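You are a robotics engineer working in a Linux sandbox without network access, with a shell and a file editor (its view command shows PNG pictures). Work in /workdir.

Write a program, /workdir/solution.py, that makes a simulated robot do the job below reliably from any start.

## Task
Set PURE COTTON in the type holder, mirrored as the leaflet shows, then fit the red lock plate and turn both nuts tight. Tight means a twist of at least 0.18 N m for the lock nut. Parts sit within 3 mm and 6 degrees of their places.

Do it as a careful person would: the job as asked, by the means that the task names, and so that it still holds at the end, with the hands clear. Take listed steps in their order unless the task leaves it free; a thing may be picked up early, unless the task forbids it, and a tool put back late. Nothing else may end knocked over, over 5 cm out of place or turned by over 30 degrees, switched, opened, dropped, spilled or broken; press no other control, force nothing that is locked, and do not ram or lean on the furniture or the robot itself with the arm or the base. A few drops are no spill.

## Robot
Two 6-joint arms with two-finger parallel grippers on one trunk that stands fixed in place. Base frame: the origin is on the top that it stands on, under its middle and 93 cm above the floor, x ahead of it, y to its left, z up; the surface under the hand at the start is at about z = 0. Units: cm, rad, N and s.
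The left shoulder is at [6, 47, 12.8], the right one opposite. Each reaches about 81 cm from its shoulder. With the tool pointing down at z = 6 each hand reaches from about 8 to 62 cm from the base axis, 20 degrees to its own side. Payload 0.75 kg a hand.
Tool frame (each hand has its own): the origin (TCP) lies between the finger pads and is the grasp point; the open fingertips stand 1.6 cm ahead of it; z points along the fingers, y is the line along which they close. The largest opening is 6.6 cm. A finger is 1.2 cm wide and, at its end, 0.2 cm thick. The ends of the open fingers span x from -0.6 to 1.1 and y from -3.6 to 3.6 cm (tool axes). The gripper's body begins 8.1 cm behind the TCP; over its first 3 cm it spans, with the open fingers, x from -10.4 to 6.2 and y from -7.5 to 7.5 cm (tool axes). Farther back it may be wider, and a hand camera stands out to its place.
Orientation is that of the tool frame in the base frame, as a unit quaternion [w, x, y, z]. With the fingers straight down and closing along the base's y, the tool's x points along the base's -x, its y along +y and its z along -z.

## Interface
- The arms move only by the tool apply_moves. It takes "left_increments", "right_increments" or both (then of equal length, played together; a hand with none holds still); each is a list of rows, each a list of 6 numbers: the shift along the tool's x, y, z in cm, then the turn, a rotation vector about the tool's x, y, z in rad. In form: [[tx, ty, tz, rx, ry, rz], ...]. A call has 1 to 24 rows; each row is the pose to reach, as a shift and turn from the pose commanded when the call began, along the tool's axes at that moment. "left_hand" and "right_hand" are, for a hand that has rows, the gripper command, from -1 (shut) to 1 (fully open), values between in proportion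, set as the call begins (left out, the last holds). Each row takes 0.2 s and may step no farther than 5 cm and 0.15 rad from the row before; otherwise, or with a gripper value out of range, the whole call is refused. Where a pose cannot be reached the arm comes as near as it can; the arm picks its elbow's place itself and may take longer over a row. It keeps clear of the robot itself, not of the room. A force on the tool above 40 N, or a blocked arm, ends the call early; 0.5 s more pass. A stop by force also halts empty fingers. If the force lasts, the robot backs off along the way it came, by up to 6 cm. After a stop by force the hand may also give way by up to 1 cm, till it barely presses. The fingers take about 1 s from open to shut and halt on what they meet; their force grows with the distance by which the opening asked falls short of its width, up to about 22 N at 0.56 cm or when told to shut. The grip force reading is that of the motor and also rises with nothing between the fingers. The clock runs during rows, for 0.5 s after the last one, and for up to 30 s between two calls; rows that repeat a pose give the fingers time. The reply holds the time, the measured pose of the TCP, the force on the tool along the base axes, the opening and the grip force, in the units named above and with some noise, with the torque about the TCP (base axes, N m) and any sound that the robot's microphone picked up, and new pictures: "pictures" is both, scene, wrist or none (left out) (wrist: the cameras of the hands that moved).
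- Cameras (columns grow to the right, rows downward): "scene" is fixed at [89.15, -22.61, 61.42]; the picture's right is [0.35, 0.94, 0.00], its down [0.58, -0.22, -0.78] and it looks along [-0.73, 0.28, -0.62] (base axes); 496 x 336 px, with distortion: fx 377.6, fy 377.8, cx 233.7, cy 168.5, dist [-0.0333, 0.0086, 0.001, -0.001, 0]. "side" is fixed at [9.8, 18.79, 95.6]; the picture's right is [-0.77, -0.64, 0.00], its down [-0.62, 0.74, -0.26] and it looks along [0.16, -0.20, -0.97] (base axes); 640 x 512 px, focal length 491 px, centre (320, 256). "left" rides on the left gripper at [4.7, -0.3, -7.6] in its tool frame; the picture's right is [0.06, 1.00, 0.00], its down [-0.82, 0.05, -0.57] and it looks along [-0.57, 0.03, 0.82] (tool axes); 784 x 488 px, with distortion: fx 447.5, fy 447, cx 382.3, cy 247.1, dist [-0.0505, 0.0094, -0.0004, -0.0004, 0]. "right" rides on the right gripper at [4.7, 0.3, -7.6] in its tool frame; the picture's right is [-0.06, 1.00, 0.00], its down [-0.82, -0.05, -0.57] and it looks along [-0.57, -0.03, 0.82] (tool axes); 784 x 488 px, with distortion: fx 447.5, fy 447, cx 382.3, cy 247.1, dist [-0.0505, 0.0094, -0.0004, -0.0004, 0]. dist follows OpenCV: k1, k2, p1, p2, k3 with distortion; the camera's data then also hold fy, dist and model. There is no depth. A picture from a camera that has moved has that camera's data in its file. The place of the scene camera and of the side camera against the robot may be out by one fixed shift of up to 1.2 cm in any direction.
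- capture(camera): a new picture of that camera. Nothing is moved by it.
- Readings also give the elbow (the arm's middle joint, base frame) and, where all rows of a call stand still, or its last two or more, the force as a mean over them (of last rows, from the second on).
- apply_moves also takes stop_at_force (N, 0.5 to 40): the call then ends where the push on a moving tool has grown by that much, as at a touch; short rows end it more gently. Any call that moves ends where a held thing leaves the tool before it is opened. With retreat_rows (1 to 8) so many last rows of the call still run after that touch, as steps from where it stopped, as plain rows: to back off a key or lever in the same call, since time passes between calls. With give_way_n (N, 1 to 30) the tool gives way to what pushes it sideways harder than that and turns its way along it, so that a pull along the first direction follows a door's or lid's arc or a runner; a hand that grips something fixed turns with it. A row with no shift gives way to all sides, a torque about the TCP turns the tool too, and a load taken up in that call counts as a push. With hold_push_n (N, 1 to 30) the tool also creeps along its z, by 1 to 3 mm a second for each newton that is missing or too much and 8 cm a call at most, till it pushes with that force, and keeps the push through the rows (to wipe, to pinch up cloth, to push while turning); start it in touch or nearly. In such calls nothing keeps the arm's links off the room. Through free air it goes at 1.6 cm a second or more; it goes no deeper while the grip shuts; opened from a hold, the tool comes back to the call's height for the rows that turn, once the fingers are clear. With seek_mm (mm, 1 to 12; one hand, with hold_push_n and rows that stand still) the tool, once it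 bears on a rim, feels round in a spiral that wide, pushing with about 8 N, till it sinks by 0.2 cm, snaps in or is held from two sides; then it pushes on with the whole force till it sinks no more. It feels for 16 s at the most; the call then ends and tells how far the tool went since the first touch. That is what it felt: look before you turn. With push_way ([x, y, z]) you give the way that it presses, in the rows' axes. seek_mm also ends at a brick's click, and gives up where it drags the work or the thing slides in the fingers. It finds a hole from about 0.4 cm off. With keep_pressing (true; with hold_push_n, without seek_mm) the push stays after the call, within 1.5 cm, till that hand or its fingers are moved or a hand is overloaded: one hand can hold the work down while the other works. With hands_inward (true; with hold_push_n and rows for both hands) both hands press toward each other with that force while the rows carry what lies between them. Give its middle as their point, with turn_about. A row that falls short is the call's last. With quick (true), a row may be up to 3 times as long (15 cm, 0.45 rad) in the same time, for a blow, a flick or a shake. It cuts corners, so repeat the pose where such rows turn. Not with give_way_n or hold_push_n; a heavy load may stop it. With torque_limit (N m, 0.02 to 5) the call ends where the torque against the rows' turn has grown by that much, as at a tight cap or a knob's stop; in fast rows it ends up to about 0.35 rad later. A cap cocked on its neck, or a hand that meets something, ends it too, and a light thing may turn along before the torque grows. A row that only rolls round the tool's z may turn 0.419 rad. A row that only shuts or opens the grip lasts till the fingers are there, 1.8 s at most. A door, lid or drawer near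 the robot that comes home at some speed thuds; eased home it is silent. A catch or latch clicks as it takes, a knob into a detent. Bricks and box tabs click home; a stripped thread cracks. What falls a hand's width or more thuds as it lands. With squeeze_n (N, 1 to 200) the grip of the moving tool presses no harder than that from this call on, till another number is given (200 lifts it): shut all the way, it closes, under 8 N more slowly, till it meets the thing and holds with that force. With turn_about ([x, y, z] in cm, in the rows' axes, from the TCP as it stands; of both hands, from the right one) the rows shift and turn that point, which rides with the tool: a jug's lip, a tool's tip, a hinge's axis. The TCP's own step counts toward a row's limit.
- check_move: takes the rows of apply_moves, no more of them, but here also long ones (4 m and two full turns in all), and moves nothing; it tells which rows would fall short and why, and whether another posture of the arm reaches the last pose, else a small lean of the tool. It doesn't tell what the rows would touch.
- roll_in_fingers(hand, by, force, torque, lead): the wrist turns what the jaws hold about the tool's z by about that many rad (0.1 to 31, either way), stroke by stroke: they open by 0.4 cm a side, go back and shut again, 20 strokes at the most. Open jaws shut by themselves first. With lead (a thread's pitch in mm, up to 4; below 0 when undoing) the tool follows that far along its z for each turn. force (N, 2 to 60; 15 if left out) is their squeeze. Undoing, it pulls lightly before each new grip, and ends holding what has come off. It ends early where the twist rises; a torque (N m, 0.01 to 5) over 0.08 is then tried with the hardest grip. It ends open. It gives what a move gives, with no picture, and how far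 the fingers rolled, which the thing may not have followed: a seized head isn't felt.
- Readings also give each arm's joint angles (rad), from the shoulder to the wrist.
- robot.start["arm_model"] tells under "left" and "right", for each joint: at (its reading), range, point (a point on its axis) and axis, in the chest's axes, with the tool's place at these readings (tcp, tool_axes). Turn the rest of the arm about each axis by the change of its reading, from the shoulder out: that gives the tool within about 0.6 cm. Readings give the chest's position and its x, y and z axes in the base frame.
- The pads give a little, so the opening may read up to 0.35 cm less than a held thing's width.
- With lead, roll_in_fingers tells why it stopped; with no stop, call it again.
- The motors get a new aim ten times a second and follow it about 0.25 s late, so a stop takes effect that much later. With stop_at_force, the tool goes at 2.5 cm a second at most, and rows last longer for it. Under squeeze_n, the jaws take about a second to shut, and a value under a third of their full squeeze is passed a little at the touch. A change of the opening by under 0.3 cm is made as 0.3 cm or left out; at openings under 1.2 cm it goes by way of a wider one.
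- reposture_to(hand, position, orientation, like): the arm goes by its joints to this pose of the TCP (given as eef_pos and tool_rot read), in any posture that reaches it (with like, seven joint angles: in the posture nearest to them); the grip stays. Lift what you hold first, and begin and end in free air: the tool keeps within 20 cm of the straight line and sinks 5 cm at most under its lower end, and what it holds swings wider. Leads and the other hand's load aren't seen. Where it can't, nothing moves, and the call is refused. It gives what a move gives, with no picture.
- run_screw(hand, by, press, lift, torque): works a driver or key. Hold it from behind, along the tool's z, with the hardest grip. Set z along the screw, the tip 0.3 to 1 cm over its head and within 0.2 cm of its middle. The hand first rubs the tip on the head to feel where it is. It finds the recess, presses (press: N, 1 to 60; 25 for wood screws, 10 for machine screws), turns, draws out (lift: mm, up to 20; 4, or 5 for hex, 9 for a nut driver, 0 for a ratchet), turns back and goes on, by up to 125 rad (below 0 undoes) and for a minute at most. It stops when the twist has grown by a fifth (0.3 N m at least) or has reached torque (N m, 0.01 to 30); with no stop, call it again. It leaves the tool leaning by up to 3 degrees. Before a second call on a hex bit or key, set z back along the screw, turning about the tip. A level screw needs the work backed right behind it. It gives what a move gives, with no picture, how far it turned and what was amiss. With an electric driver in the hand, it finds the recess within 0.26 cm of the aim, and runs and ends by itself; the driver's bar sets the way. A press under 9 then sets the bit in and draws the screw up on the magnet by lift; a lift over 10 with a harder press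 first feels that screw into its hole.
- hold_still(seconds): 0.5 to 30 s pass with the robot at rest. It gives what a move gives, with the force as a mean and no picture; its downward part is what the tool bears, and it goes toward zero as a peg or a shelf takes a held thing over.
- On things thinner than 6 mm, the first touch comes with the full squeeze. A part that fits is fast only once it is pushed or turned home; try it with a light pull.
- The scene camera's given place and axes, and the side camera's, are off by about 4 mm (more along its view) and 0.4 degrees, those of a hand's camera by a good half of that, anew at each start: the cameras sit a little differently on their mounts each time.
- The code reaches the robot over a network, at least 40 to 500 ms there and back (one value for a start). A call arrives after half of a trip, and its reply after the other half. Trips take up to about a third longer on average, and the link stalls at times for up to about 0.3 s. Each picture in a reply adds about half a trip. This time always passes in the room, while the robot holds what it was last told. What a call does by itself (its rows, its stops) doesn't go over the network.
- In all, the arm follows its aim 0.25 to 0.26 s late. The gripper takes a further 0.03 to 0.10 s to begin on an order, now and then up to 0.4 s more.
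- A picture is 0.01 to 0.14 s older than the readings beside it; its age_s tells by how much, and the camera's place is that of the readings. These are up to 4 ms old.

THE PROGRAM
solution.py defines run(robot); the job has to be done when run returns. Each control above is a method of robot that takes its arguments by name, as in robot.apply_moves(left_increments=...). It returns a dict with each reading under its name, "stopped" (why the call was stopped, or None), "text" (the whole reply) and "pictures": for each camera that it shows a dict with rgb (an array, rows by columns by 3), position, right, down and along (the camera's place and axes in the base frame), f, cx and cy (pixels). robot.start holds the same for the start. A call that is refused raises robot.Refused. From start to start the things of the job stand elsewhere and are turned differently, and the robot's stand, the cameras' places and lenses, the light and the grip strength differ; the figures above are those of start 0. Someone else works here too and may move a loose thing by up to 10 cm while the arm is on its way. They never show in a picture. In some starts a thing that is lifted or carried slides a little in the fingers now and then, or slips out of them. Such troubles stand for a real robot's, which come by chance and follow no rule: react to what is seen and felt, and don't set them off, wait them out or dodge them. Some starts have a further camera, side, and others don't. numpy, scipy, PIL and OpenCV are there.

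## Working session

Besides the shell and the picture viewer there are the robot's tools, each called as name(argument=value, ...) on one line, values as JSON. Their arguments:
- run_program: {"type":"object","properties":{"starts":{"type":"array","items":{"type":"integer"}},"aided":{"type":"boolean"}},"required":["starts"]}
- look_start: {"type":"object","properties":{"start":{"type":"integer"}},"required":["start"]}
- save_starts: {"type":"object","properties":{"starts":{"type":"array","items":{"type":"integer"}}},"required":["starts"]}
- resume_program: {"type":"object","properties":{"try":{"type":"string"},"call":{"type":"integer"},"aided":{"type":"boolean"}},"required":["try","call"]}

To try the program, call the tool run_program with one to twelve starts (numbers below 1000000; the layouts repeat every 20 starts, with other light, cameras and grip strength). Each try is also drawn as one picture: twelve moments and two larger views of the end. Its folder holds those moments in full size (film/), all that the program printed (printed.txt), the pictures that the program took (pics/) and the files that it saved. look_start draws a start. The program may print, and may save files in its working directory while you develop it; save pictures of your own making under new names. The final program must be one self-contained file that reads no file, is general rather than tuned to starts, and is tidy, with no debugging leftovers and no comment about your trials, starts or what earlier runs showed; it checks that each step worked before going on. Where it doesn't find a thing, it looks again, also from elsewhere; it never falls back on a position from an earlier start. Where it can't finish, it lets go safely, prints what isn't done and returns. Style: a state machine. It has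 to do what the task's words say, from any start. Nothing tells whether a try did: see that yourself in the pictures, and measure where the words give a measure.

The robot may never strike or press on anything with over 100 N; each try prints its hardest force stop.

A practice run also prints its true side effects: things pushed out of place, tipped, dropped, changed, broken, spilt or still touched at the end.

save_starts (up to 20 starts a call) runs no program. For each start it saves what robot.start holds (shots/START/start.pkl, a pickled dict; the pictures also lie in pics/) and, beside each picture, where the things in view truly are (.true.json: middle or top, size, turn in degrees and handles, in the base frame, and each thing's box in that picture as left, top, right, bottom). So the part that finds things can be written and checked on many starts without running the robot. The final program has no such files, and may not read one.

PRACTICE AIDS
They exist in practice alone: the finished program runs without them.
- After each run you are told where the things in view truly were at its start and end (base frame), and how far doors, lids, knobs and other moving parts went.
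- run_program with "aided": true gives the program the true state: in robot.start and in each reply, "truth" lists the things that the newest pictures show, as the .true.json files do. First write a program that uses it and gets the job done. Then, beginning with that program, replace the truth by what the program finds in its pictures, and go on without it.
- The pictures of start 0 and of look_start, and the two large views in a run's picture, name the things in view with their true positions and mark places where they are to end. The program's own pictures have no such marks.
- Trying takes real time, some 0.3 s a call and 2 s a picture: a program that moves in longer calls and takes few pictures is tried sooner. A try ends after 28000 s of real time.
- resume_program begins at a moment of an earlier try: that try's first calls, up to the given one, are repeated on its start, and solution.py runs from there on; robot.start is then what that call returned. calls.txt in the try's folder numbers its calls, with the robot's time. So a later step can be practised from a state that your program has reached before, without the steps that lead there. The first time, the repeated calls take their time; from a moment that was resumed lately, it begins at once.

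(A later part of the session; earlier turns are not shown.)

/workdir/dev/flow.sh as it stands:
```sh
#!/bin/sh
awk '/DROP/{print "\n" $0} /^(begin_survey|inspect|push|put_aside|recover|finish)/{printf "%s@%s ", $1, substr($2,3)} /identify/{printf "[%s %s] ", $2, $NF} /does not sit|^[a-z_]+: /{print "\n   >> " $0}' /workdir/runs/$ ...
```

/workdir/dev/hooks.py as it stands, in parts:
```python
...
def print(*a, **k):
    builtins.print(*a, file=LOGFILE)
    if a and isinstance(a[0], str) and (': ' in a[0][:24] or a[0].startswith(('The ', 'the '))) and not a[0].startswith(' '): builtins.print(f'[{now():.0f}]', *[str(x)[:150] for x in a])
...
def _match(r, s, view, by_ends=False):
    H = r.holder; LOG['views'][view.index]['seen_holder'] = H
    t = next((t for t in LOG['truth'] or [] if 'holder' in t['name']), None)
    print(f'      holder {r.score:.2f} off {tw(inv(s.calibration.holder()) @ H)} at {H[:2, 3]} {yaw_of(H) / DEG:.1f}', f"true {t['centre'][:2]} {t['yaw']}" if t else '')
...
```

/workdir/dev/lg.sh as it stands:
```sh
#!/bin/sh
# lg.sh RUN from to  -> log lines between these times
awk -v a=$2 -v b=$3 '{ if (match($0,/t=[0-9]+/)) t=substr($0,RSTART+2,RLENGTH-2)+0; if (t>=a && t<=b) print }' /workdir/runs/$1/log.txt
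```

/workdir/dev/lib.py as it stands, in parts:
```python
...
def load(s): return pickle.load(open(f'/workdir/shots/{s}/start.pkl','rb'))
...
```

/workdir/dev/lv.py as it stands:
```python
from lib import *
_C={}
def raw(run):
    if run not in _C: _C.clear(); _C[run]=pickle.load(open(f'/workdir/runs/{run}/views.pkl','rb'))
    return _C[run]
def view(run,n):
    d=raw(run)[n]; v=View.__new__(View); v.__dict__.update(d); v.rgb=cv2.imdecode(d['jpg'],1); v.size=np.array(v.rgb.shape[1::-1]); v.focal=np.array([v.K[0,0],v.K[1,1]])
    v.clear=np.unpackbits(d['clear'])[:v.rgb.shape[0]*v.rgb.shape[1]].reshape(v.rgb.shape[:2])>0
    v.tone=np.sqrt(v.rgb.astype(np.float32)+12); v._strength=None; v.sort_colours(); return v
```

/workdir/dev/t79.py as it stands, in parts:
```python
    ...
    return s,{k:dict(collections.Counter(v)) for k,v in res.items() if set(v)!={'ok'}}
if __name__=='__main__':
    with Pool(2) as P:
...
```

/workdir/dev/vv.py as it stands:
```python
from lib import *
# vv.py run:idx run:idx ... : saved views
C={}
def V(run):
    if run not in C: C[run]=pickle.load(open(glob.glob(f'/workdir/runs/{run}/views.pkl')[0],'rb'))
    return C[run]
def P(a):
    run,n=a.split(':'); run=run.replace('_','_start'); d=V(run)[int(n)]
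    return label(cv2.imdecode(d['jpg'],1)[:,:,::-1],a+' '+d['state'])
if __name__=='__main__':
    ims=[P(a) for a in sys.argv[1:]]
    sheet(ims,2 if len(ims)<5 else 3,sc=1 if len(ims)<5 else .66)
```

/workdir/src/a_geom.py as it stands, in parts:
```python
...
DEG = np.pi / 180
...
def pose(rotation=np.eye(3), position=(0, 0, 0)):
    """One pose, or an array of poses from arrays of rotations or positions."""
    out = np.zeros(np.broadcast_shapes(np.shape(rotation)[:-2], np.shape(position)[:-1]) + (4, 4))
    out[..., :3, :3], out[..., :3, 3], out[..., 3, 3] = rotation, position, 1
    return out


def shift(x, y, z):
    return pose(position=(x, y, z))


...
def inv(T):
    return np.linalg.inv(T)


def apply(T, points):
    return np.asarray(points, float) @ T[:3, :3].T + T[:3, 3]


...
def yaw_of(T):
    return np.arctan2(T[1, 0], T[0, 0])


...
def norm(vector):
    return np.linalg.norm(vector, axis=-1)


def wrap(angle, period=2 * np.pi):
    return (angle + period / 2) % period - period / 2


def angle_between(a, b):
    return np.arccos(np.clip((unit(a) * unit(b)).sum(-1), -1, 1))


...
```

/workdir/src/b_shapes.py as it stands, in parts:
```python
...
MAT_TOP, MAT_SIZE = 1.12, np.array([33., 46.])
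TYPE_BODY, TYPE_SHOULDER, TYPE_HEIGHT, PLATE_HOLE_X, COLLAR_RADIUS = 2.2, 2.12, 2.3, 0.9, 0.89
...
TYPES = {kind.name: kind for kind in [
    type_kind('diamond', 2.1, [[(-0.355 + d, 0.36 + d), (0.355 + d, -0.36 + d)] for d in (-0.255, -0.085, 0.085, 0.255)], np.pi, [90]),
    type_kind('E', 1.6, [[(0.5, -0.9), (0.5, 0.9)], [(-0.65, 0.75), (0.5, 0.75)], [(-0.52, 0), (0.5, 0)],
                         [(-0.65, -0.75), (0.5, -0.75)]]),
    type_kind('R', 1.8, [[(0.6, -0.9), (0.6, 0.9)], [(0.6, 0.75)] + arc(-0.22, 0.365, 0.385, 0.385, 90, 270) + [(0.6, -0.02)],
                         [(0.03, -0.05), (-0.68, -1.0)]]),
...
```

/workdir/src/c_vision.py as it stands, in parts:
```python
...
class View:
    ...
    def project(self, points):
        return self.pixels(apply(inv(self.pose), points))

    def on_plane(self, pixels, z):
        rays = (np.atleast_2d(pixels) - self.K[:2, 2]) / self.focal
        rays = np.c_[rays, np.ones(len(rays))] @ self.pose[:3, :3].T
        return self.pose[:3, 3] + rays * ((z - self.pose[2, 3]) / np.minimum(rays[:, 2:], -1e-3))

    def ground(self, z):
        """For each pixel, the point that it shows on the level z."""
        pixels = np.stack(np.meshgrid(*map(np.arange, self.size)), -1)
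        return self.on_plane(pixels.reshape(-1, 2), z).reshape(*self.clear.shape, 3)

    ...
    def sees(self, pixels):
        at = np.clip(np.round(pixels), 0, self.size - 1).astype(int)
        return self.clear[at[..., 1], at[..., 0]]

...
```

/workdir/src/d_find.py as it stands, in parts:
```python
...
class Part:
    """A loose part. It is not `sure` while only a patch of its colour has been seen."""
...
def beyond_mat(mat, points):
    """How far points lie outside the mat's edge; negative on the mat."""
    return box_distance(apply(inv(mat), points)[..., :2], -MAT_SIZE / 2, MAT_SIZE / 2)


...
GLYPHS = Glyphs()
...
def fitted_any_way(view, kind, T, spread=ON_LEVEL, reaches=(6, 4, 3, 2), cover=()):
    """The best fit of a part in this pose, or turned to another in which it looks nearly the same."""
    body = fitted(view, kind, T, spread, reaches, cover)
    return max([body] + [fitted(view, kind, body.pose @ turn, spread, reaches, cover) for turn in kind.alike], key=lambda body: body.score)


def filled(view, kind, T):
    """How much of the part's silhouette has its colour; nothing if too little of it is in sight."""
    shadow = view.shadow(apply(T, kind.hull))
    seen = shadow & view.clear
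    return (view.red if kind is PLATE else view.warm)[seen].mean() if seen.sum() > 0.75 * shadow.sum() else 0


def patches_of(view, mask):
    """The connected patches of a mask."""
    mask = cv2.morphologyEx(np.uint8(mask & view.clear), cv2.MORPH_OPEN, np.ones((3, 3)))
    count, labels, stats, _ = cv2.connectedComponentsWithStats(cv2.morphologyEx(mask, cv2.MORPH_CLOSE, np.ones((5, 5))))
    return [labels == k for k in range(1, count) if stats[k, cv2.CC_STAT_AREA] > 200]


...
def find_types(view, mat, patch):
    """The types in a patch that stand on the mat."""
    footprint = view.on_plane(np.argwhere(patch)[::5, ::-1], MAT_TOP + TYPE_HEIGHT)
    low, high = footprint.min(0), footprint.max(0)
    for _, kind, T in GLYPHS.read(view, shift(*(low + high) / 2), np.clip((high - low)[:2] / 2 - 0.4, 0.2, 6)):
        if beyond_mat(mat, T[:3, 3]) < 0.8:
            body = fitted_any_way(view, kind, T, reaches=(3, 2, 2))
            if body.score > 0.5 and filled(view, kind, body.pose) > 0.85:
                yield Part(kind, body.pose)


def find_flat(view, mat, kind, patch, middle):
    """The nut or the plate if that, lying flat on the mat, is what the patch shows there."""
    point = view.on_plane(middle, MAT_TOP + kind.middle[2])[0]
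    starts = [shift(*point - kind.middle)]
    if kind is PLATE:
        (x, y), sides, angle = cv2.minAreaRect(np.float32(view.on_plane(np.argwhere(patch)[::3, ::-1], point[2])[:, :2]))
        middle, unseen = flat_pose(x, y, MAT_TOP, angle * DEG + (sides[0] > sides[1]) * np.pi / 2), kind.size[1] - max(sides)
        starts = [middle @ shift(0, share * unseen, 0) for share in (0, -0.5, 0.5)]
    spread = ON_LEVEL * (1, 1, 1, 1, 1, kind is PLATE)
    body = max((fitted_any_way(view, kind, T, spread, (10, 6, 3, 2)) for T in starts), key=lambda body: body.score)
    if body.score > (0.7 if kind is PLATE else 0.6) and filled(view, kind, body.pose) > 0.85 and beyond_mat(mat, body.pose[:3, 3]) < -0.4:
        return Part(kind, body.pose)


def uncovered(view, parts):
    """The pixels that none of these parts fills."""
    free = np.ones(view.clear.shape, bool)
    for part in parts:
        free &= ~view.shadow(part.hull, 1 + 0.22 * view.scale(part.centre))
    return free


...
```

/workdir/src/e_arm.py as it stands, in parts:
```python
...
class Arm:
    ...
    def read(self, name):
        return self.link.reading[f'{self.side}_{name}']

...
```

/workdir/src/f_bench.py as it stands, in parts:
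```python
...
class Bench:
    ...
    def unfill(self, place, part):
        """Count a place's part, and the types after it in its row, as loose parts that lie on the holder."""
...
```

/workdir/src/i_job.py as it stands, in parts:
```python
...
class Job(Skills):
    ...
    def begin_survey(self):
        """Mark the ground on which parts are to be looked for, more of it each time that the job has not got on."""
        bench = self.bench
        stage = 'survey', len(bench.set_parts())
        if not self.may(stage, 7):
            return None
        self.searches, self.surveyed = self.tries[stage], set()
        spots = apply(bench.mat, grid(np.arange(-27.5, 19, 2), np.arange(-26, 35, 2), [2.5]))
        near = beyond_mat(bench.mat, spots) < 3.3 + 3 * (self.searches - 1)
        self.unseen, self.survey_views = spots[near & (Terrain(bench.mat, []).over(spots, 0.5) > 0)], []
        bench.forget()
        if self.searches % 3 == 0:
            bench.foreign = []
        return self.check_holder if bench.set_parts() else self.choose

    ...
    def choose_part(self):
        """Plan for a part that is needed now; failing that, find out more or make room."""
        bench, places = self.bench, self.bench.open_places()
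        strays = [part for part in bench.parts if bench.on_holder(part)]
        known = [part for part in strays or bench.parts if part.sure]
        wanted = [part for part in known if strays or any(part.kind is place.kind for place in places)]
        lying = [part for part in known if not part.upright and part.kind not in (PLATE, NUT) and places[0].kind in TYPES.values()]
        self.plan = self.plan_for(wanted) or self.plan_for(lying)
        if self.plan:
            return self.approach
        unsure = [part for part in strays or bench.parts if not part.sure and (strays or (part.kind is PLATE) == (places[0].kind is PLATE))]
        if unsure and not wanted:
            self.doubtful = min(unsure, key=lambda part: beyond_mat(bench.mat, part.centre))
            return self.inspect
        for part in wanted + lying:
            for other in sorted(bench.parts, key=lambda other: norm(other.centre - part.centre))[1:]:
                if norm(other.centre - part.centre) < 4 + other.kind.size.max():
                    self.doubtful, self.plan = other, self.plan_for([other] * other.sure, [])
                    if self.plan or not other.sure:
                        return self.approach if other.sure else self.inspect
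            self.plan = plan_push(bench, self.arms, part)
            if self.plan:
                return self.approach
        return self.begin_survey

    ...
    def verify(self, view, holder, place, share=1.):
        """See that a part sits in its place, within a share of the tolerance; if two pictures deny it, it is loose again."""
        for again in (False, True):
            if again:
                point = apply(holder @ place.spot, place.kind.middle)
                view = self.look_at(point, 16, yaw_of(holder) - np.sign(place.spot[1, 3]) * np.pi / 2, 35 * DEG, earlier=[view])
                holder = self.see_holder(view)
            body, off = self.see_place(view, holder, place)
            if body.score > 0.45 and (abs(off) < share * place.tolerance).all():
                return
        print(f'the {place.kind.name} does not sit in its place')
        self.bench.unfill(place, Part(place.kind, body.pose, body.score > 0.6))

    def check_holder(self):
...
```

View /workdir/view/a.png

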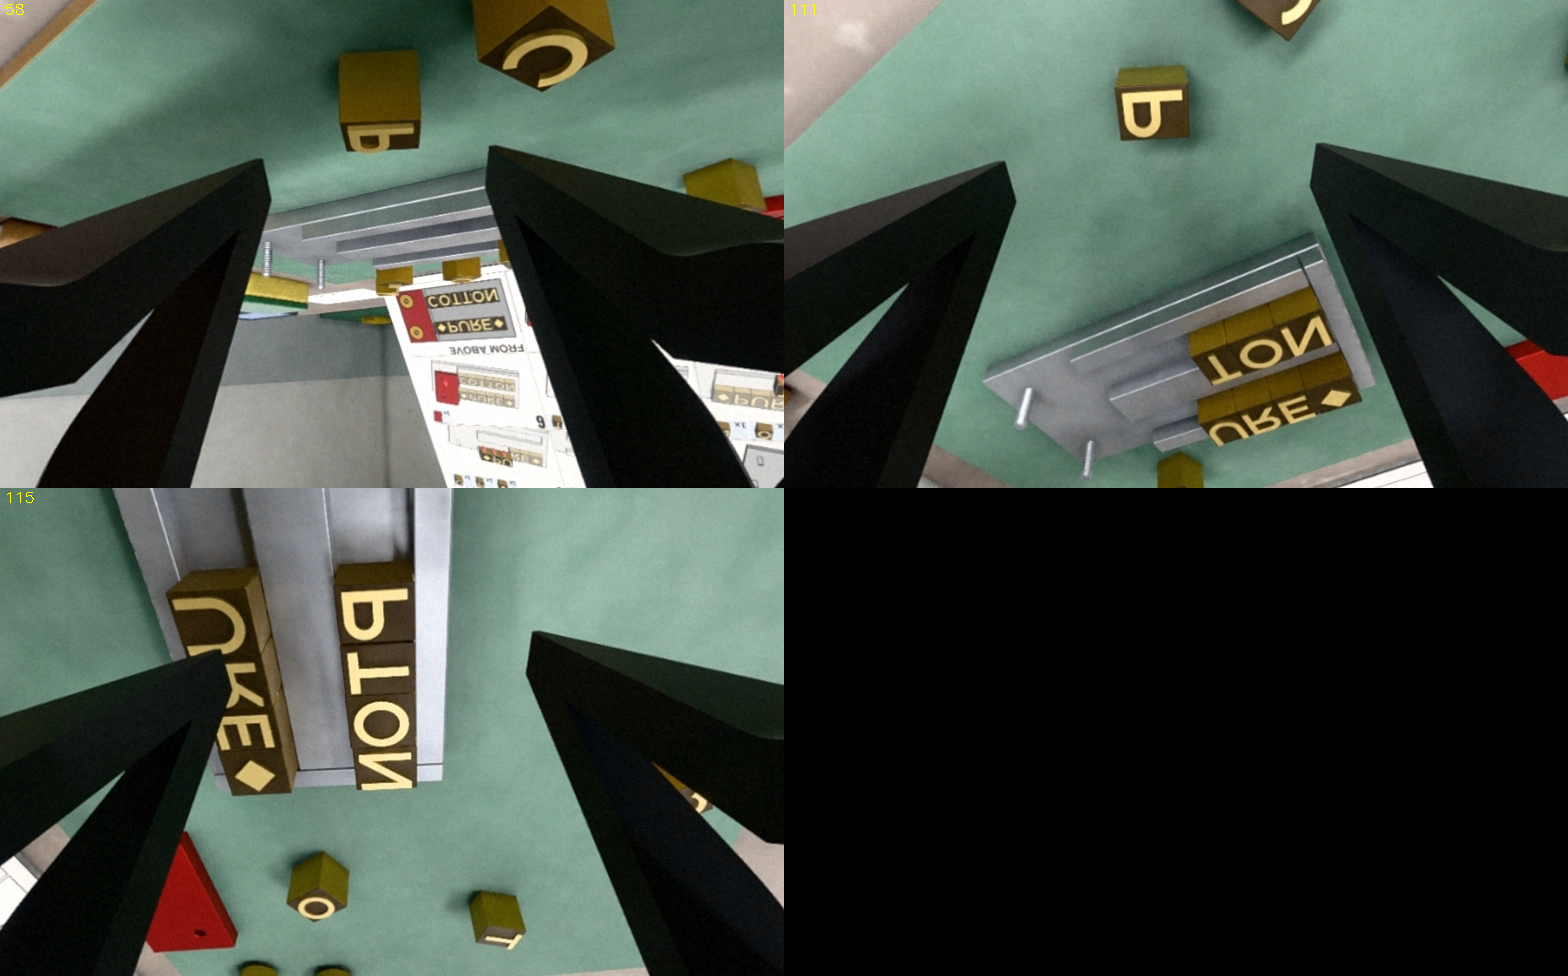

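```bash
cd /workdir/dev; cat > t91.py <<'EOF'
from lv import *
from multiprocessing import Pool
def tk(n): return 'diamond' if 'diamond' in n else n[7].upper() if n.startswith('letter') else None
def one(run):
    out=[]; rel=[]
    R=raw(run)
    for n,d in enumerate(R):
        if not d['truth']: continue
        if d['state'] in('release','check_holder') and 'seen_holder' in d:
            v=view(run,n)
            for k,spot,f in d['places'][:12]:
                T=d['seen_holder']@spot
                if f and v.sees(v.project(apply(T,TYPES[k].hull))).mean()>.8:
                    r=GLYPHS.read(v,T@shift(0,0,TYPE_HEIGHT),(.3,.3))[:1]
                    sl=angle_between(v.pose[:3,3]-T[:3,3],Z)/DEG
                    rel.append((run,n,d['state'],k,sl)+((float(r[0][0]),r[0][1].name,wrap(yaw_of(inv(T)@r[0][2]),r[0][1].period)/DEG) if r else (0,None,0)))
        elif d['state'] in('put_aside','approach','inspect') and not d['load'] or d['state']=='survey' and n%4==0:
            v=view(run,n)
            brass=v.brass|v.warm&(beyond_mat(d['mat'],v.ground(MAT_TOP))<-.9)
            brass&=uncovered(v,[Part(TYPES[k],d['holder']@s) for k,s,f in d['places'][:12] if f])
            for patch in patches_of(v,brass):
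                fp=v.on_plane(np.argwhere(patch)[::5,::-1],MAT_TOP+TYPE_HEIGHT); lo,hi=fp.min(0),fp.max(0)
                for sc,kind,T in GLYPHS.read(v,shift(*(lo+hi)/2),np.clip((hi-lo)[:2]/2-.4,.2,6)):
                    if beyond_mat(d['mat'],T[:3,3])<.8:
                        b=fitted_any_way(v,kind,T,reaches=(3,2,2))
                        if b.score>.5 and filled(v,kind,b.pose)>.85:
                            t=min(d['truth'],key=lambda t:norm(np.array(t['centre'][:2])-T[:2,3]) if 'holder' not in t['name'] else 99)
                            ok=tk(t['name'])==kind.name and t['tilt']<10
                            if ok: ok=abs(wrap(yaw_of(b.pose)-t['yaw']*DEG,kind.period))<15*DEG or -1
                            out.append((run,n,d['state'],kind.name,t['name'],t['tilt'],ok,float(sc),b.score,angle_between(v.pose[:3,3]-T[:3,3],Z)/DEG,norm(v.pose[:3,3]-T[:3,3])))
    return out,rel
if __name__=='__main__':
    runs=[r.split('/')[-1] for p in sys.argv[1:] for r in sorted(glob.glob('/workdir/runs/'+p))]
    with Pool(2) as P: res=P.map(one,runs,1)
    pickle.dump(res,open('/tmp/t91.pkl','wb'))
EOF
time timeout 560 python3 t91.py '050_start12[12569]' '049_start12[378]'; python3 - <<'EOF'
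import pickle,numpy as np
res=pickle.load(open('/tmp/t91.pkl','rb')); O=sum((r[0] for r in res),[]); R=sum((r[1] for r in res),[])
print(len(O),len(R))
for o in O:
    if o[6] is not True and o[6]!=True: print(o[0][-3:],*o[1:7],'%.2f %.2f slant %.0f d %.0f'%o[7:])
G=np.array([o[7:] for o in O if o[6]==True]); 
for lo,hi in((0,30),(30,45),(45,55),(55,62),(62,90)):
    g=G[(G[:,2]>=lo)&(G[:,2]<hi)]; print(lo,hi,len(g),np.percentile(g[:,0],(0,2,10,50)).round(2) if len(g) else '')
print('in place')
for st in('release','check_holder'):
    r=[x for x in R if x[2]==st]; print(st,len(r),'unread',sum(x[6] is None for x in r),np.percentile([x[5] for x in r if x[6]==x[3]],(0,2,10,50)).round(2))
for x in R:
    if x[6] and (x[6]!=x[3] or abs(x[7])>20): print(x[0][-3:],*x[1:4],'%.0f %.2f'%x[4:6],x[6],round(x[7]))
EOF
```

```text
440 1448
121 48 approach diamond diamond type 0 -1 0.62 0.61 slant 71 d 36
121 116 survey U letter u type 0 -1 0.55 0.58 slant 45 d 38
122 48 put_aside P letter r type 0 False 0.76 0.80 slant 68 d 25
122 105 inspect T diamond type 0 False 0.62 0.61 slant 68 d 39
122 106 inspect P letter r type 0 False 0.72 0.63 slant 65 d 32
122 107 inspect T letter u type 0 False 0.73 0.54 slant 67 d 36
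125 57 inspect diamond diamond type 0 -1 0.85 0.74 slant 69 d 40
123 32 survey diamond diamond type 0 -1 0.96 0.59 slant 36 d 34
123 96 approach P diamond type 0 False 0.62 0.58 slant 76 d 42
123 96 approach T diamond type 0 False 0.60 0.61 slant 76 d 43
127 60 survey N letter n type 12 False 0.89 0.79 slant 21 d 34
127 64 approach N letter n type 12 False 0.89 0.58 slant 18 d 18
128 52 put_aside T letter p type 0 False 0.66 0.68 slant 78 d 42
128 226 inspect diamond diamond type 0 -1 0.95 0.90 slant 52 d 25
128 229 approach T letter p type 0 False 0.59 0.52 slant 77 d 46
0 30 215 [0.81 0.89 0.92 0.95]
30 45 99 [0.6  0.79 0.87 0.92]
45 55 56 [0.62 0.78 0.83 0.87]
55 62 26 [0.64 0.66 0.72 0.82]
62 90 29 [0.57 0.57 0.61 0.73]
in place
release 421 unread 33 [0.63 0.84 0.91 0.95]
check_holder 1027 unread 60 [0.56 0.9  0.94 0.97]
121 77 release O 17 0.97 O -90
121 77 release O 24 0.93 O -90
121 80 check_holder O 7 0.96 O -90
121 80 check_holder O 12 0.95 O -90
121 81 check_holder O 12 0.96 O -90
121 106 check_holder O 10 0.95 O -90
121 106 check_holder O 10 0.95 O -90
121 107 check_holder O 7 0.95 O -90
121 141 check_holder O 12 0.96 O -90
121 142 check_holder O 13 0.80 O -90
121 142 check_holder O 12 0.96 O -90
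121 169 release O 24 0.71 C -120
121 175 release diamond 11 0.99 diamond -90
121 176 check_holder O 11 0.97 O -90
121 177 check_holder O 12 0.97 O -90
121 180 check_holder O 13 0.95 O -90
121 181 check_holder O 13 0.75 O -90
121 181 check_holder O 12 0.96 O -90
121 195 check_holder O 12 0.96 O -90
121 196 check_holder diamond 8 0.99 diamond -90
121 196 check_holder O 17 0.95 O -90
121 211 release O 38 0.86 O -30
121 226 release diamond 36 0.99 diamond -90
121 238 check_holder O 11 0.95 O -90
121 239 check_holder diamond 11 0.99 diamond -90
121 239 check_holder O 7 0.96 O -90
122 115 release O 24 0.84 C 0
122 120 release O 43 0.96 O -90
122 130 release O 40 0.96 O -90
122 135 release O 19 0.96 O -90
122 136 check_holder C 5 0.70 U 90
122 140 check_holder diamond 13 0.98 diamond -90
122 140 check_holder diamond 24 0.98 diamond -90
122 141 check_holder diamond 16 0.98 diamond -90
122 157 check_holder diamond 17 0.99 diamond -90
122 172 check_holder diamond 12 0.99 diamond -90
122 172 check_holder diamond 27 0.99 diamond -90
122 173 check_holder diamond 15 0.98 diamond -90
122 192 check_holder diamond 6 0.99 diamond -90
122 192 check_holder diamond 25 0.98 diamond -90
122 192 check_holder O 22 0.97 O -90
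122 214 check_holder O 11 0.96 O -90
122 214 check_holder O 20 0.98 O -90
122 274 check_holder diamond 14 0.98 diamond -90
125 44 check_holder diamond 6 0.97 diamond -90
125 71 release O 19 0.96 O -90
125 95 release O 34 0.97 O -90
125 117 check_holder O 16 0.98 O -90
125 121 check_holder diamond 6 0.99 diamond -90
125 122 check_holder diamond 4 0.99 diamond -90
125 200 check_holder O 9 0.95 O -90
125 201 check_holder O 14 0.98 O -90
126 115 release T 18 0.96 P 0
126 125 release T 16 0.92 P 0
126 143 check_holder O 12 0.93 O -90
126 143 check_holder T 18 0.95 P 0
126 144 check_holder T 22 0.98 P 0
126 144 check_holder O 24 0.95 O -90
126 145 check_holder T 9 0.95 P 0
126 167 check_holder O 7 0.96 O -90
126 167 check_holder T 8 0.95 P 0
126 168 check_holder T 8 0.96 P 0
126 197 check_holder O 7 0.96 O -90
126 197 check_holder T 8 0.95 P 0
126 198 check_holder T 8 0.95 P 0
126 233 check_holder O 7 0.96 O -90
126 233 check_holder T 9 0.94 P 0
126 234 check_holder T 8 0.94 P 0
126 253 check_holder O 9 0.97 O -90
126 253 check_holder T 7 0.96 P 0
126 254 check_holder T 16 0.97 P 0
126 270 check_holder diamond 4 0.98 diamond -90
126 270 check_holder O 11 0.94 O -90
126 270 check_holder T 18 0.96 P 0
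126 271 check_holder T 20 0.95 P 0
126 272 check_holder T 9 0.96 P 0
126 313 check_holder O 11 0.94 O -90
126 313 check_holder T 18 0.95 P 0
126 314 check_holder diamond 44 0.97 diamond -90
126 314 check_holder O 36 0.90 O -90
126 315 check_holder T 22 0.98 P 0
126 315 check_holder O 24 0.95 O -90
126 316 check_holder T 9 0.97 P 0
129 125 release diamond 16 0.98 diamond -90
129 126 check_holder O 11 0.97 O -90
129 126 check_holder O 10 0.94 O -90
129 154 release diamond 33 0.98 diamond -90
129 154 release O 51 0.93 O -90
129 154 release O 41 0.92 O -90
123 114 check_holder O 14 0.98 O -90
123 114 check_holder O 23 0.96 O -90
123 115 check_holder O 14 0.96 O -90
123 118 check_holder diamond 9 0.97 diamond -90
123 118 check_holder O 18 0.97 O -90
123 118 check_holder O 21 0.95 O -90
123 119 check_holder diamond 7 0.99 diamond -90
123 119 check_holder O 18 0.97 O -90
123 145 check_holder O 23 0.96 O -90
123 146 check_holder O 12 0.96 O -90
123 154 check_holder O 21 0.96 O -90
123 177 check_holder diamond 14 0.98 diamond -90
123 194 check_holder O 21 0.96 O -90
123 215 check_holder O 15 0.95 O -90
123 215 check_holder O 23 0.96 O -90
123 216 check_holder diamond 9 0.99 diamond -90
123 234 check_holder O 15 0.94 O -90
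123 234 check_holder O 22 0.96 O -90
123 235 check_holder diamond 9 0.98 diamond -90
127 81 release O 17 0.58 C -180
127 97 check_holder O 11 0.93 O -90
127 141 check_holder O 11 0.94 O -90
127 142 check_holder O 15 0.96 O -90
127 163 release O 37 0.95 O -90
127 168 release O 19 0.93 O -90
127 168 release O 33 0.56 C -128
127 184 check_holder O 20 0.97 O -90
127 184 check_holder O 12 0.98 O -90
127 185 check_holder O 10 0.97 O -90
127 188 check_holder O 12 0.96 O -90
127 189 check_holder O 15 0.97 O -90
127 208 check_holder O 20 0.97 O -90
127 208 check_holder O 16 0.98 O -90
127 209 check_holder O 11 0.98 O -90
127 224 check_holder O 22 0.94 O -90
127 225 check_holder T 17 0.57 T -180
127 225 check_holder T 15 0.62 T -180
128 161 release O 27 0.95 O -90
128 242 release C 18 0.56 U 90
128 247 release diamond 16 0.98 diamond -90
128 248 check_holder O 19 0.96 O -90
128 252 check_holder diamond 18 0.99 diamond -90
128 252 check_holder O 20 0.96 O -90
128 253 check_holder diamond 7 0.98 diamond -90
128 270 check_holder diamond 6 0.97 diamond -90
128 270 check_holder O 6 0.98 O -90
128 271 check_holder diamond 3 0.97 diamond -90
128 271 check_holder O 10 0.98 O -90
real	2m13.008s
user	4m19.146s
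sys	0m3.667s
```

```bash
cd /workdir; python3 - <<'EOF'
def sub(p,a,b):
    s=open(p).read(); assert s.count(a)==1,(p,a,s.count(a)); open(p,'w').write(s.replace(a,b))
sub('src/d_find.py','''    """The types in a patch that stand on the mat."""''','''    """The types in a patch that stand on the mat and are seen steeply enough to be read."""''')
sub('src/d_find.py',"        if beyond_mat(mat, T[:3, 3]) < 0.8:\n","        if beyond_mat(mat, T[:3, 3]) < 0.8 and angle_between(view.pose[:3, 3] - T[:3, 3], Z) < 58 * DEG:\n")
sub('src/d_find.py','''def find_flat(''','''def other_letter(view, kind, T):
    """Whether the type that stands there clearly bears another letter than this one, or stands the wrong way round."""
    for score, read, seen in GLYPHS.read(view, T @ shift(0, 0, TYPE_HEIGHT), (0.3, 0.3))[:1]:
        return score > 0.75 and (read is not kind or not kind.alike and abs(wrap(yaw_of(inv(T) @ seen), kind.period)) > 45 * DEG)
    return False


def find_flat(''')
sub('src/i_job.py','''            if body.score > 0.45 and (abs(off) < share * place.tolerance).all():
                return
        print(f'the {place.kind.name} does not sit in its place')
        self.bench.unfill(place, Part(place.kind, body.pose, body.score > 0.6))
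''','''            wrong = place.kind in TYPES.values() and other_letter(view, place.kind, body.pose)
            if body.score > 0.45 and (abs(off) < share * place.tolerance).all() and not wrong:
                return
        print(f'the {place.kind.name} does not sit in its place')
        self.bench.unfill(place, Part(place.kind, body.pose, body.score > 0.6 and not wrong))
''')
EOF
for s in 120 122 127 131; do echo "=== $s"; dev/flow.sh 050_start$s 1100; done
```

```text
=== 120
begin_survey@30 
      DROP N [-0.13 -0.15  0.  ] 1.5 160.5

   >> set_part: the N slipped out of the left hand
recover@164 begin_survey@170 inspect@218 [0.65 3.44]y82t6] [0.59 ]y84t10] [0.61 3.35]y86t10] [0.57 3.32]y84t4] inspect@304 [0.93 1.59]y77t0] [0.96 ]y77t0] inspect@336 inspect@349 [0.87 ]y80t1] [0.88 1.09]y80t0] put_aside@387 inspect@401 [0.82 1.14]y-4t1] [0.82 1.15]y85t1] [0.81 1.19]y-5t1] [0.82 1.25]y-6t1] put_aside@473 inspect@484 [0.74 2.29]y45t0] [0.77 2.34]y45t0] [0.80 2.34]y45t0] [0.79 2.32]y45t0] put_aside@549 put_aside@655 inspect@748 [0.62 1.59]y0t32] [0.57 ]y4t32] [0.59 0.52]y3t61] [0.51 1.53]y-4t53] inspect@789 inspect@805 inspect@824 [0.55 3.99]y-9t120] begin_survey@844 inspect@906 begin_survey@924 inspect@976 inspect@993 inspect@1006 inspect@1020 inspect@1034 [0.53 2.67]y-6t42] [0.57 3.35]y60t47] [0.53 ]y62t55] inspect@1062 [0.52 1.03]y-10t57] [0.54 0.15]y1t10] [0.49 0.88]y2t9] [0.50 0.56]y3t58] begin_survey@1097 inspect@1169 [0.60 3.73]y83t3] [0.70 3.44]y83t3] [0.64 3.41]y-7t3] [0.59 3.43]y83t3] inspect@1215 inspect@1235 inspect@1247 inspect@1262 [0.57 0.91]y-1t21] [0.66 1.56]y-13t55] [0.55 1.61]y-13t56] [0.54 ]y-11t54] inspect@1300 [0.50 ]y1t29] begin_survey@1325 inspe
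      DROP N [0.63 0.3  0.  ] 1.9 1670.9

   >> set_part: the N slipped out of the right hand
recover@1675 begin_survey@1681 inspect@1746 [0.81 3.81]y82t54] [0.92 3.78]y82t56] [0.91 3.79]y82t56] [0.89 3.75]y-10t56] put_aside@1810 
      DROP lock plate [-0.29 -0.23  0.  ] 3.2 2089.9

   >> set_part: the lock plate slipped out of the left hand
recover@2094 begin_survey@2099 inspect@2147 [0.79 4.03]y83t30] put_aside@2183 inspect@2193 
      DROP lock plate [-5.16  1.57  0.  ] 4.8 2231.6

   >> set_part: the lock plate slipped out of the left hand
recover@2236 begin_survey@2241 
   >> check_holder: the holder is not where it was
recover@2254 finish@2663 

=== 122
begin_survey@34 
   >> pick: the part was not gripped
recover@164 
      DROP diamond [0.57 1.22 0.  ] 4.2 193.7

   >> set_part: the diamond slipped out of the left hand
recover@198 begin_survey@202 inspect@278 [0.90 3.69]y10t57] put_aside@311 
      DROP E [ 0.64 -0.71  0.  ] 1.9 444.9

   >> set_part: the E slipped out of the right hand
recover@450 begin_survey@455 inspect@520 [0.77 ]y9t31] put_aside@556 inspect@568 inspect@579 inspect@803 [0.50 2.03]y11t22] [0.50 2.06]y11t22] [0.71 2.32]y9t2] [0.74 2.37]y9t1] put_aside@874 
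      DROP lock plate [-0.06  0.28  0.  ] 2.7 1204.4

   >> set_part: the lock plate slipped out of the left hand
recover@1209 begin_survey@1215 inspect@1278 [0.70 4.04]y100t31] [0.85 4.08]y100t31] begin_survey@1302 inspect@1375 [0.75 ]y100t30] begin_survey@1391 inspect@1457 [0.89 4.07]y100t31] begin_survey@1507 inspect@1606 [0.86 4.09]y100t31] begin_survey@1637 inspect@1708 [0.86 4.12]y100t31] push@1743 
   >> check_holder: the holder is not where it was
recover@1766 inspect@1822 inspect@1834 [0.82 4.15]y83t31] put_aside@1881 
   >> set_part: the lock plate slipped out of the left hand
recover@1918 begin_survey@1922 
      DROP lock plate [-0.56  0.02  0.  ] 2.9 2043.4

   >> set_part: the lock plate slipped out of the left hand
recover@2048 begin_survey@2054 inspect@2143 [0.84 3.92]y81t31] inspect@2182 begin_survey@2194 finish@2194 

=== 127
begin_survey@33 inspect@335 put_aside@400 inspect@456 inspect@467 [0.80 0.61]y7t4] put_aside@506 inspect@520 [0.80 1.97]y6t1] put_aside@553 inspect@614 [0.89 ]y28t1] put_aside@653 
   >> set_part: the diamond slipped out of the right hand
recover@834 begin_survey@839 
   >> set_part: the lock plate slipped out of the right hand
recover@979 begin_survey@982 inspect@1034 [0.90 2.66]y-160t12] put_aside@1070 
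      DROP lock plate [ 0.58 -0.34  0.  ] 2.9 1111.7

      DROP did not happen

   >> set_part: the lock plate slipped out of the right hand
recover@1118 begin_survey@1122 inspect@1171 [0.34 ]y-88t21] [0.38 3.55]y-89t28] begin_survey@1200 inspect@1263 [0.19 2.71]y92t28] [0.18 2.79]y90t24] begin_survey@1294 begin_survey@1390 begin_survey@1466 inspect@1537 [0.13 2.83]y90t2] [0.15 3.21]y90t5] begin_survey@1560 begin_survey@1645 finish@1645 

=== 131
begin_survey@30 
      DROP diamond [0.27 0.18 0.  ] 1.8 119.4

   >> set_part: the diamond slipped out of the left hand
recover@124 begin_survey@129 inspect@174 [0.85 3.75]y14t13] put_aside@208 put_aside@276 inspect@381 [0.91 1.13]y78t1] put_aside@410 inspect@421 [0.72 2.17]y79t1] [0.86 2.13]y78t0] put_aside@460 inspect@719 [0.79 ]y68t1] put_aside@763 inspect@774 [0.61 2.26]y20t2] [0.75 2.27]y19t1] put_aside@809 put_aside@977 
      DROP lock plate [0.12 0.34 0.  ] 3.3 1022.7

   >> set_part: the lock plate slipped out of the right hand
recover@1027 begin_survey@1032 inspect@1083 [0.80 4.12]y-76t34] put_aside@1121 
      DROP lock plate [-1.18 -1.47  0.  ] 4.2 1152.8

   >> set_part: the lock plate slipped out of the right hand
recover@1157 begin_survey@1162 inspect@1221 [0.87 4.73]y-76t3] 
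      DROP lock nut [ 0.03 -0.47  0.  ] 2.4 1311.8

   >> set_part: the lock nut slipped out of the right hand
recover@1316 begin_survey@1321 inspect@1379 inspect@1584 inspect@1599 inspect@1608 [0.59 1.18]y-2t39] [0.58 0.79]y-4t6] [0.55 0.85]y0t3] [0.57 1.12]y-0t41] inspect@1652 inspect@1674 [0.51 3.56]y72t47] [0.53 2.37]y-5t55] [0.43 2.73]y-4t13] inspect@1699 [0.60 1.56]y16t54] [0.64 1.58]y15t55] [0.52 1.52]y0t2] [0.54 1.04]y1t7] inspect@1734 [0.52 4.02]y-9t122] begin_survey@1761 inspect@1806 inspect@1825 inspect@1834 begin_survey@1856 inspect@1917 inspect@1937 inspect@1951 inspect@1972 inspect@1980 inspect@1990 [0.54 1.78]y180t51] [0.61 1.48]y180t51] [0.48 1.76]y-8t50] inspect@2017 [0.52 2.74]y0t45] [0.59 1.68]y-1t46] [0.61 1.35]y0t4] [0.62 1.59]y1t48] begin_survey@2052 inspect@2123 [0.58 4.52]y102t90] inspect@2153 inspect@2169 [0.54 1.02]y1t35] [0.63 1.43]y-12t55] [0.53 1.61]y2t28] [0.50 0.65]y0t9] inspect@2206 inspect@2232 inspect@2249 inspect@2265 [0.50 1.86]y-1t4] [0.55 0.35]y69t43] [0.51 2.43]y9t132] [0.44 2.87]y178t129] inspect@2297 [0.52 1.47]y-176t66] [0.53 0.93]y-0t52] [0.61 1.82]y8t49] [0.61 1.69]y3t52] begin_survey@2332 inspect@2422 inspect@2435 begin_survey@2449 begin_survey@251
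```

```bash
cd /workdir; dev/lg.sh 050_start131 1316 2600 | grep -vE "nudge|steer|place |holder 0|read_block|\?type@\[ ?[45][0-9].* -2[5-9]|\?type@\[ ?[23][0-9].* -(2[5-9]|3)" | awk '/look #/{n=$2; next} {print n, $0}' | cut -c1-130 | head -60
```

```text
 recover t=1316 cpu=110 right
 begin_survey t=1321 cpu=110 right
 check_holder t=1321 cpu=110 right
#176 survey t=1328 cpu=112 right
#183 survey t=1359 cpu=113 left
#188    mat [37.5  0.5] 0.0 parts 9
#188       ?type@[55.89 26.36  1.07]y0t0
#188       lock nut@[40.12 20.02  1.78]y0t0
#188       ?type@[29.67 -4.29  2.2 ]y0t0
#188 inspect t=1379 cpu=115 left
#188    ?type@[29.67 -4.29  2.2 ]y0t0
#191 approach t=1400 cpu=116 right
#192       searched 0.83 n89 moved [-0.04  0.01  0.08  0.07  0.35  0.  ]
#192       searched 0.51 n141 moved [-0.1  -0.03 -0.41 -0.08  0.28 -0.  ]
#192       confirm lock nut@[40.09 20.06  1.89]y0t0
#192 go_down t=1408 cpu=117 left
#192 pick t=1415 cpu=117 left
#192          shut gap 2.4 gf 33.4
#192 set_part t=1419 cpu=117 left
#193       load True vs plan [ 0.07 -0.01  0.02  0.18  0.89 -0.  ] gap 2.4
#194       load True vs plan [0.03 0.   0.06 0.16 1.43 0.  ] gap 2.4
#194 thread_on t=1425 cpu=118 left
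#195       load True vs plan [ 0.03 -0.01  0.04  0.32  3.27  0.  ] gap 2.4
#195       sink True height 0.68
#195 release t=1429 cpu=118 left
#196 reach_nut t=1435 cpu=118 left
#197 run_nut_down t=1451 cpu=119 right
#197          roll -0.00 -> None q5 -2.60 twist 0.02 gap 4.8 z 6.56 t=1453
#198          shut gap 2.4 gf 33.3
#198          roll 5.20 -> None q5 2.60 twist 0.04 gap 2.36 z 4.94 t=1466
#198 run_nut_down t=1468 cpu=120 right
#198          roll -5.20 -> None q5 -2.60 twist -0.08 gap 4.76 z 5.27 t=1472
#199          shut gap 2.4 gf 33.0
#199          roll 5.20 -> None q5 2.60 twist 0.03 gap 2.4 z 5.22 t=1482
#199 run_nut_down t=1484 cpu=120 right
#199          roll -5.20 -> None q5 -2.60 twist -0.07 gap 4.76 z 5.22 t=1487
#200          shut gap 2.36 gf 32.9
#200          roll 5.20 -> None q5 2.60 twist 0.04 gap 2.36 z 5.13 t=1497
#200 run_nut_down t=1499 cpu=121 right
#200          roll -5.20 -> None q5 -2.60 twist -0.00 gap 4.76 z 5.13 t=1503
#201          shut gap 2.32 gf 32.9
#201          roll 5.20 -> None q5 2.60 twist 0.01 gap 2.32 z 5.13 t=1512
#201 run_nut_down t=1513 cpu=121 right
#201          roll -5.20 -> None q5 -2.60 twist -0.02 gap 4.84 z 5.13 t=1517
#202          shut gap 2.32 gf 33.1
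#202          roll 5.20 -> None q5 2.60 twist 0.08 gap 2.32 z 5.04 t=1528
#202 run_nut_down t=1529 cpu=122 right
#202          roll -5.20 -> None q5 -2.60 twist -0.03 gap 4.8 z 5.19 t=1533
#203          shut gap 2.32 gf 33.1
#203          roll 5.20 -> None q5 2.60 twist 0.02 gap 2.32 z 5.10 t=1544
#203 run_nut_down t=1546 cpu=122 right
#203          roll -5.20 -> None q5 -2.60 twist 0.02 gap 4.8 z 5.19 t=1550
#204          shut gap 2.32 gf 33.3
#204          roll 5.20 -> None q5 2.60 twist 0.06 gap 2.32 z 5.13 t=1561
#204 run_nut_down t=1562 cpu=123 right
#204          roll -5.20 -> None q5 -2.60 twist -0.06 gap 4.84 z 5.13 t=1566
#205          shut gap 2.32 gf 33.3
#205          roll 5.20 -> stopped in row 8  q5 -0.98 twist -0.17 gap 2.32 z 5.19 t=1571
#205 tighten_nut t=1573 cpu=123 right
#205          roll -0.40 -> None q5 -1.38 twist -0.03 gap 4.84 z 5.19 t=1574
```

```bash
cd /workdir; dev/lg.sh 050_start131 1584 2700 | grep -E "^inspect|identify|^begin_s|^   \?|^   (left|right)|^put_as|look #" | awk '/look #/{n=$2; next} {print n, $0}' | grep -vE "\[ ?[0-9.]+ +-(2[5-9]|3)|^#[0-9]+ inspect" | cut -c1-130 | head -40; cd dev; python3 vv.py 050_131:176 050_131:189 050_131:190 050_131:191
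```

```text
 inspect t=1584 cpu=123 right
    ?type@[49.74 25.62  1.07]y0t0
#208    ?type@[55.94 26.46  1.07]y0t0
#230 begin_survey t=1761 cpu=178 right
#241    ?type@[27.8  -6.75  2.2 ]y0t0
#249 begin_survey t=1856 cpu=185 right
#263    ?type@[27.57 -4.12  2.2 ]y0t0
#266    ?type@[49.86 25.59  1.07]y0t0
#286 begin_survey t=2052 cpu=223 right
#302    ?type@[29.6  -4.25  2.2 ]y0t0
#304       identify 0.58 lock nut@[29.4  -4.57  4.52]y102t90
#306    ?type@[55.34 26.7   1.07]y0t0
#333 begin_survey t=2332 cpu=289 right
#354    ?type@[51.31 25.97  1.07]y0t0
#358 begin_survey t=2449 cpu=297 right
#375 begin_survey t=2518 cpu=303 left
#393    ?type@[30.07 -4.18  2.2 ]y0t0
#396       identify 0.60 lock nut@[29.41 -4.58  4.36]y101t90
#397       identify 0.64 lock nut@[29.41 -4.57  4.34]y-81t90
#398    right lock nut@[29.41 -4.57  4.34]y-81t90 -> aside [35.19  1.64  1.42] tilt 20 tooltilt 31 open 4.5 cost 18.5
#399 put_aside t=2642 cpu=320 right
#401    right lock nut@[35.17  1.67  1.81]y0t0 -> place tooltilt 0 open 4.5 cost 0.8
```

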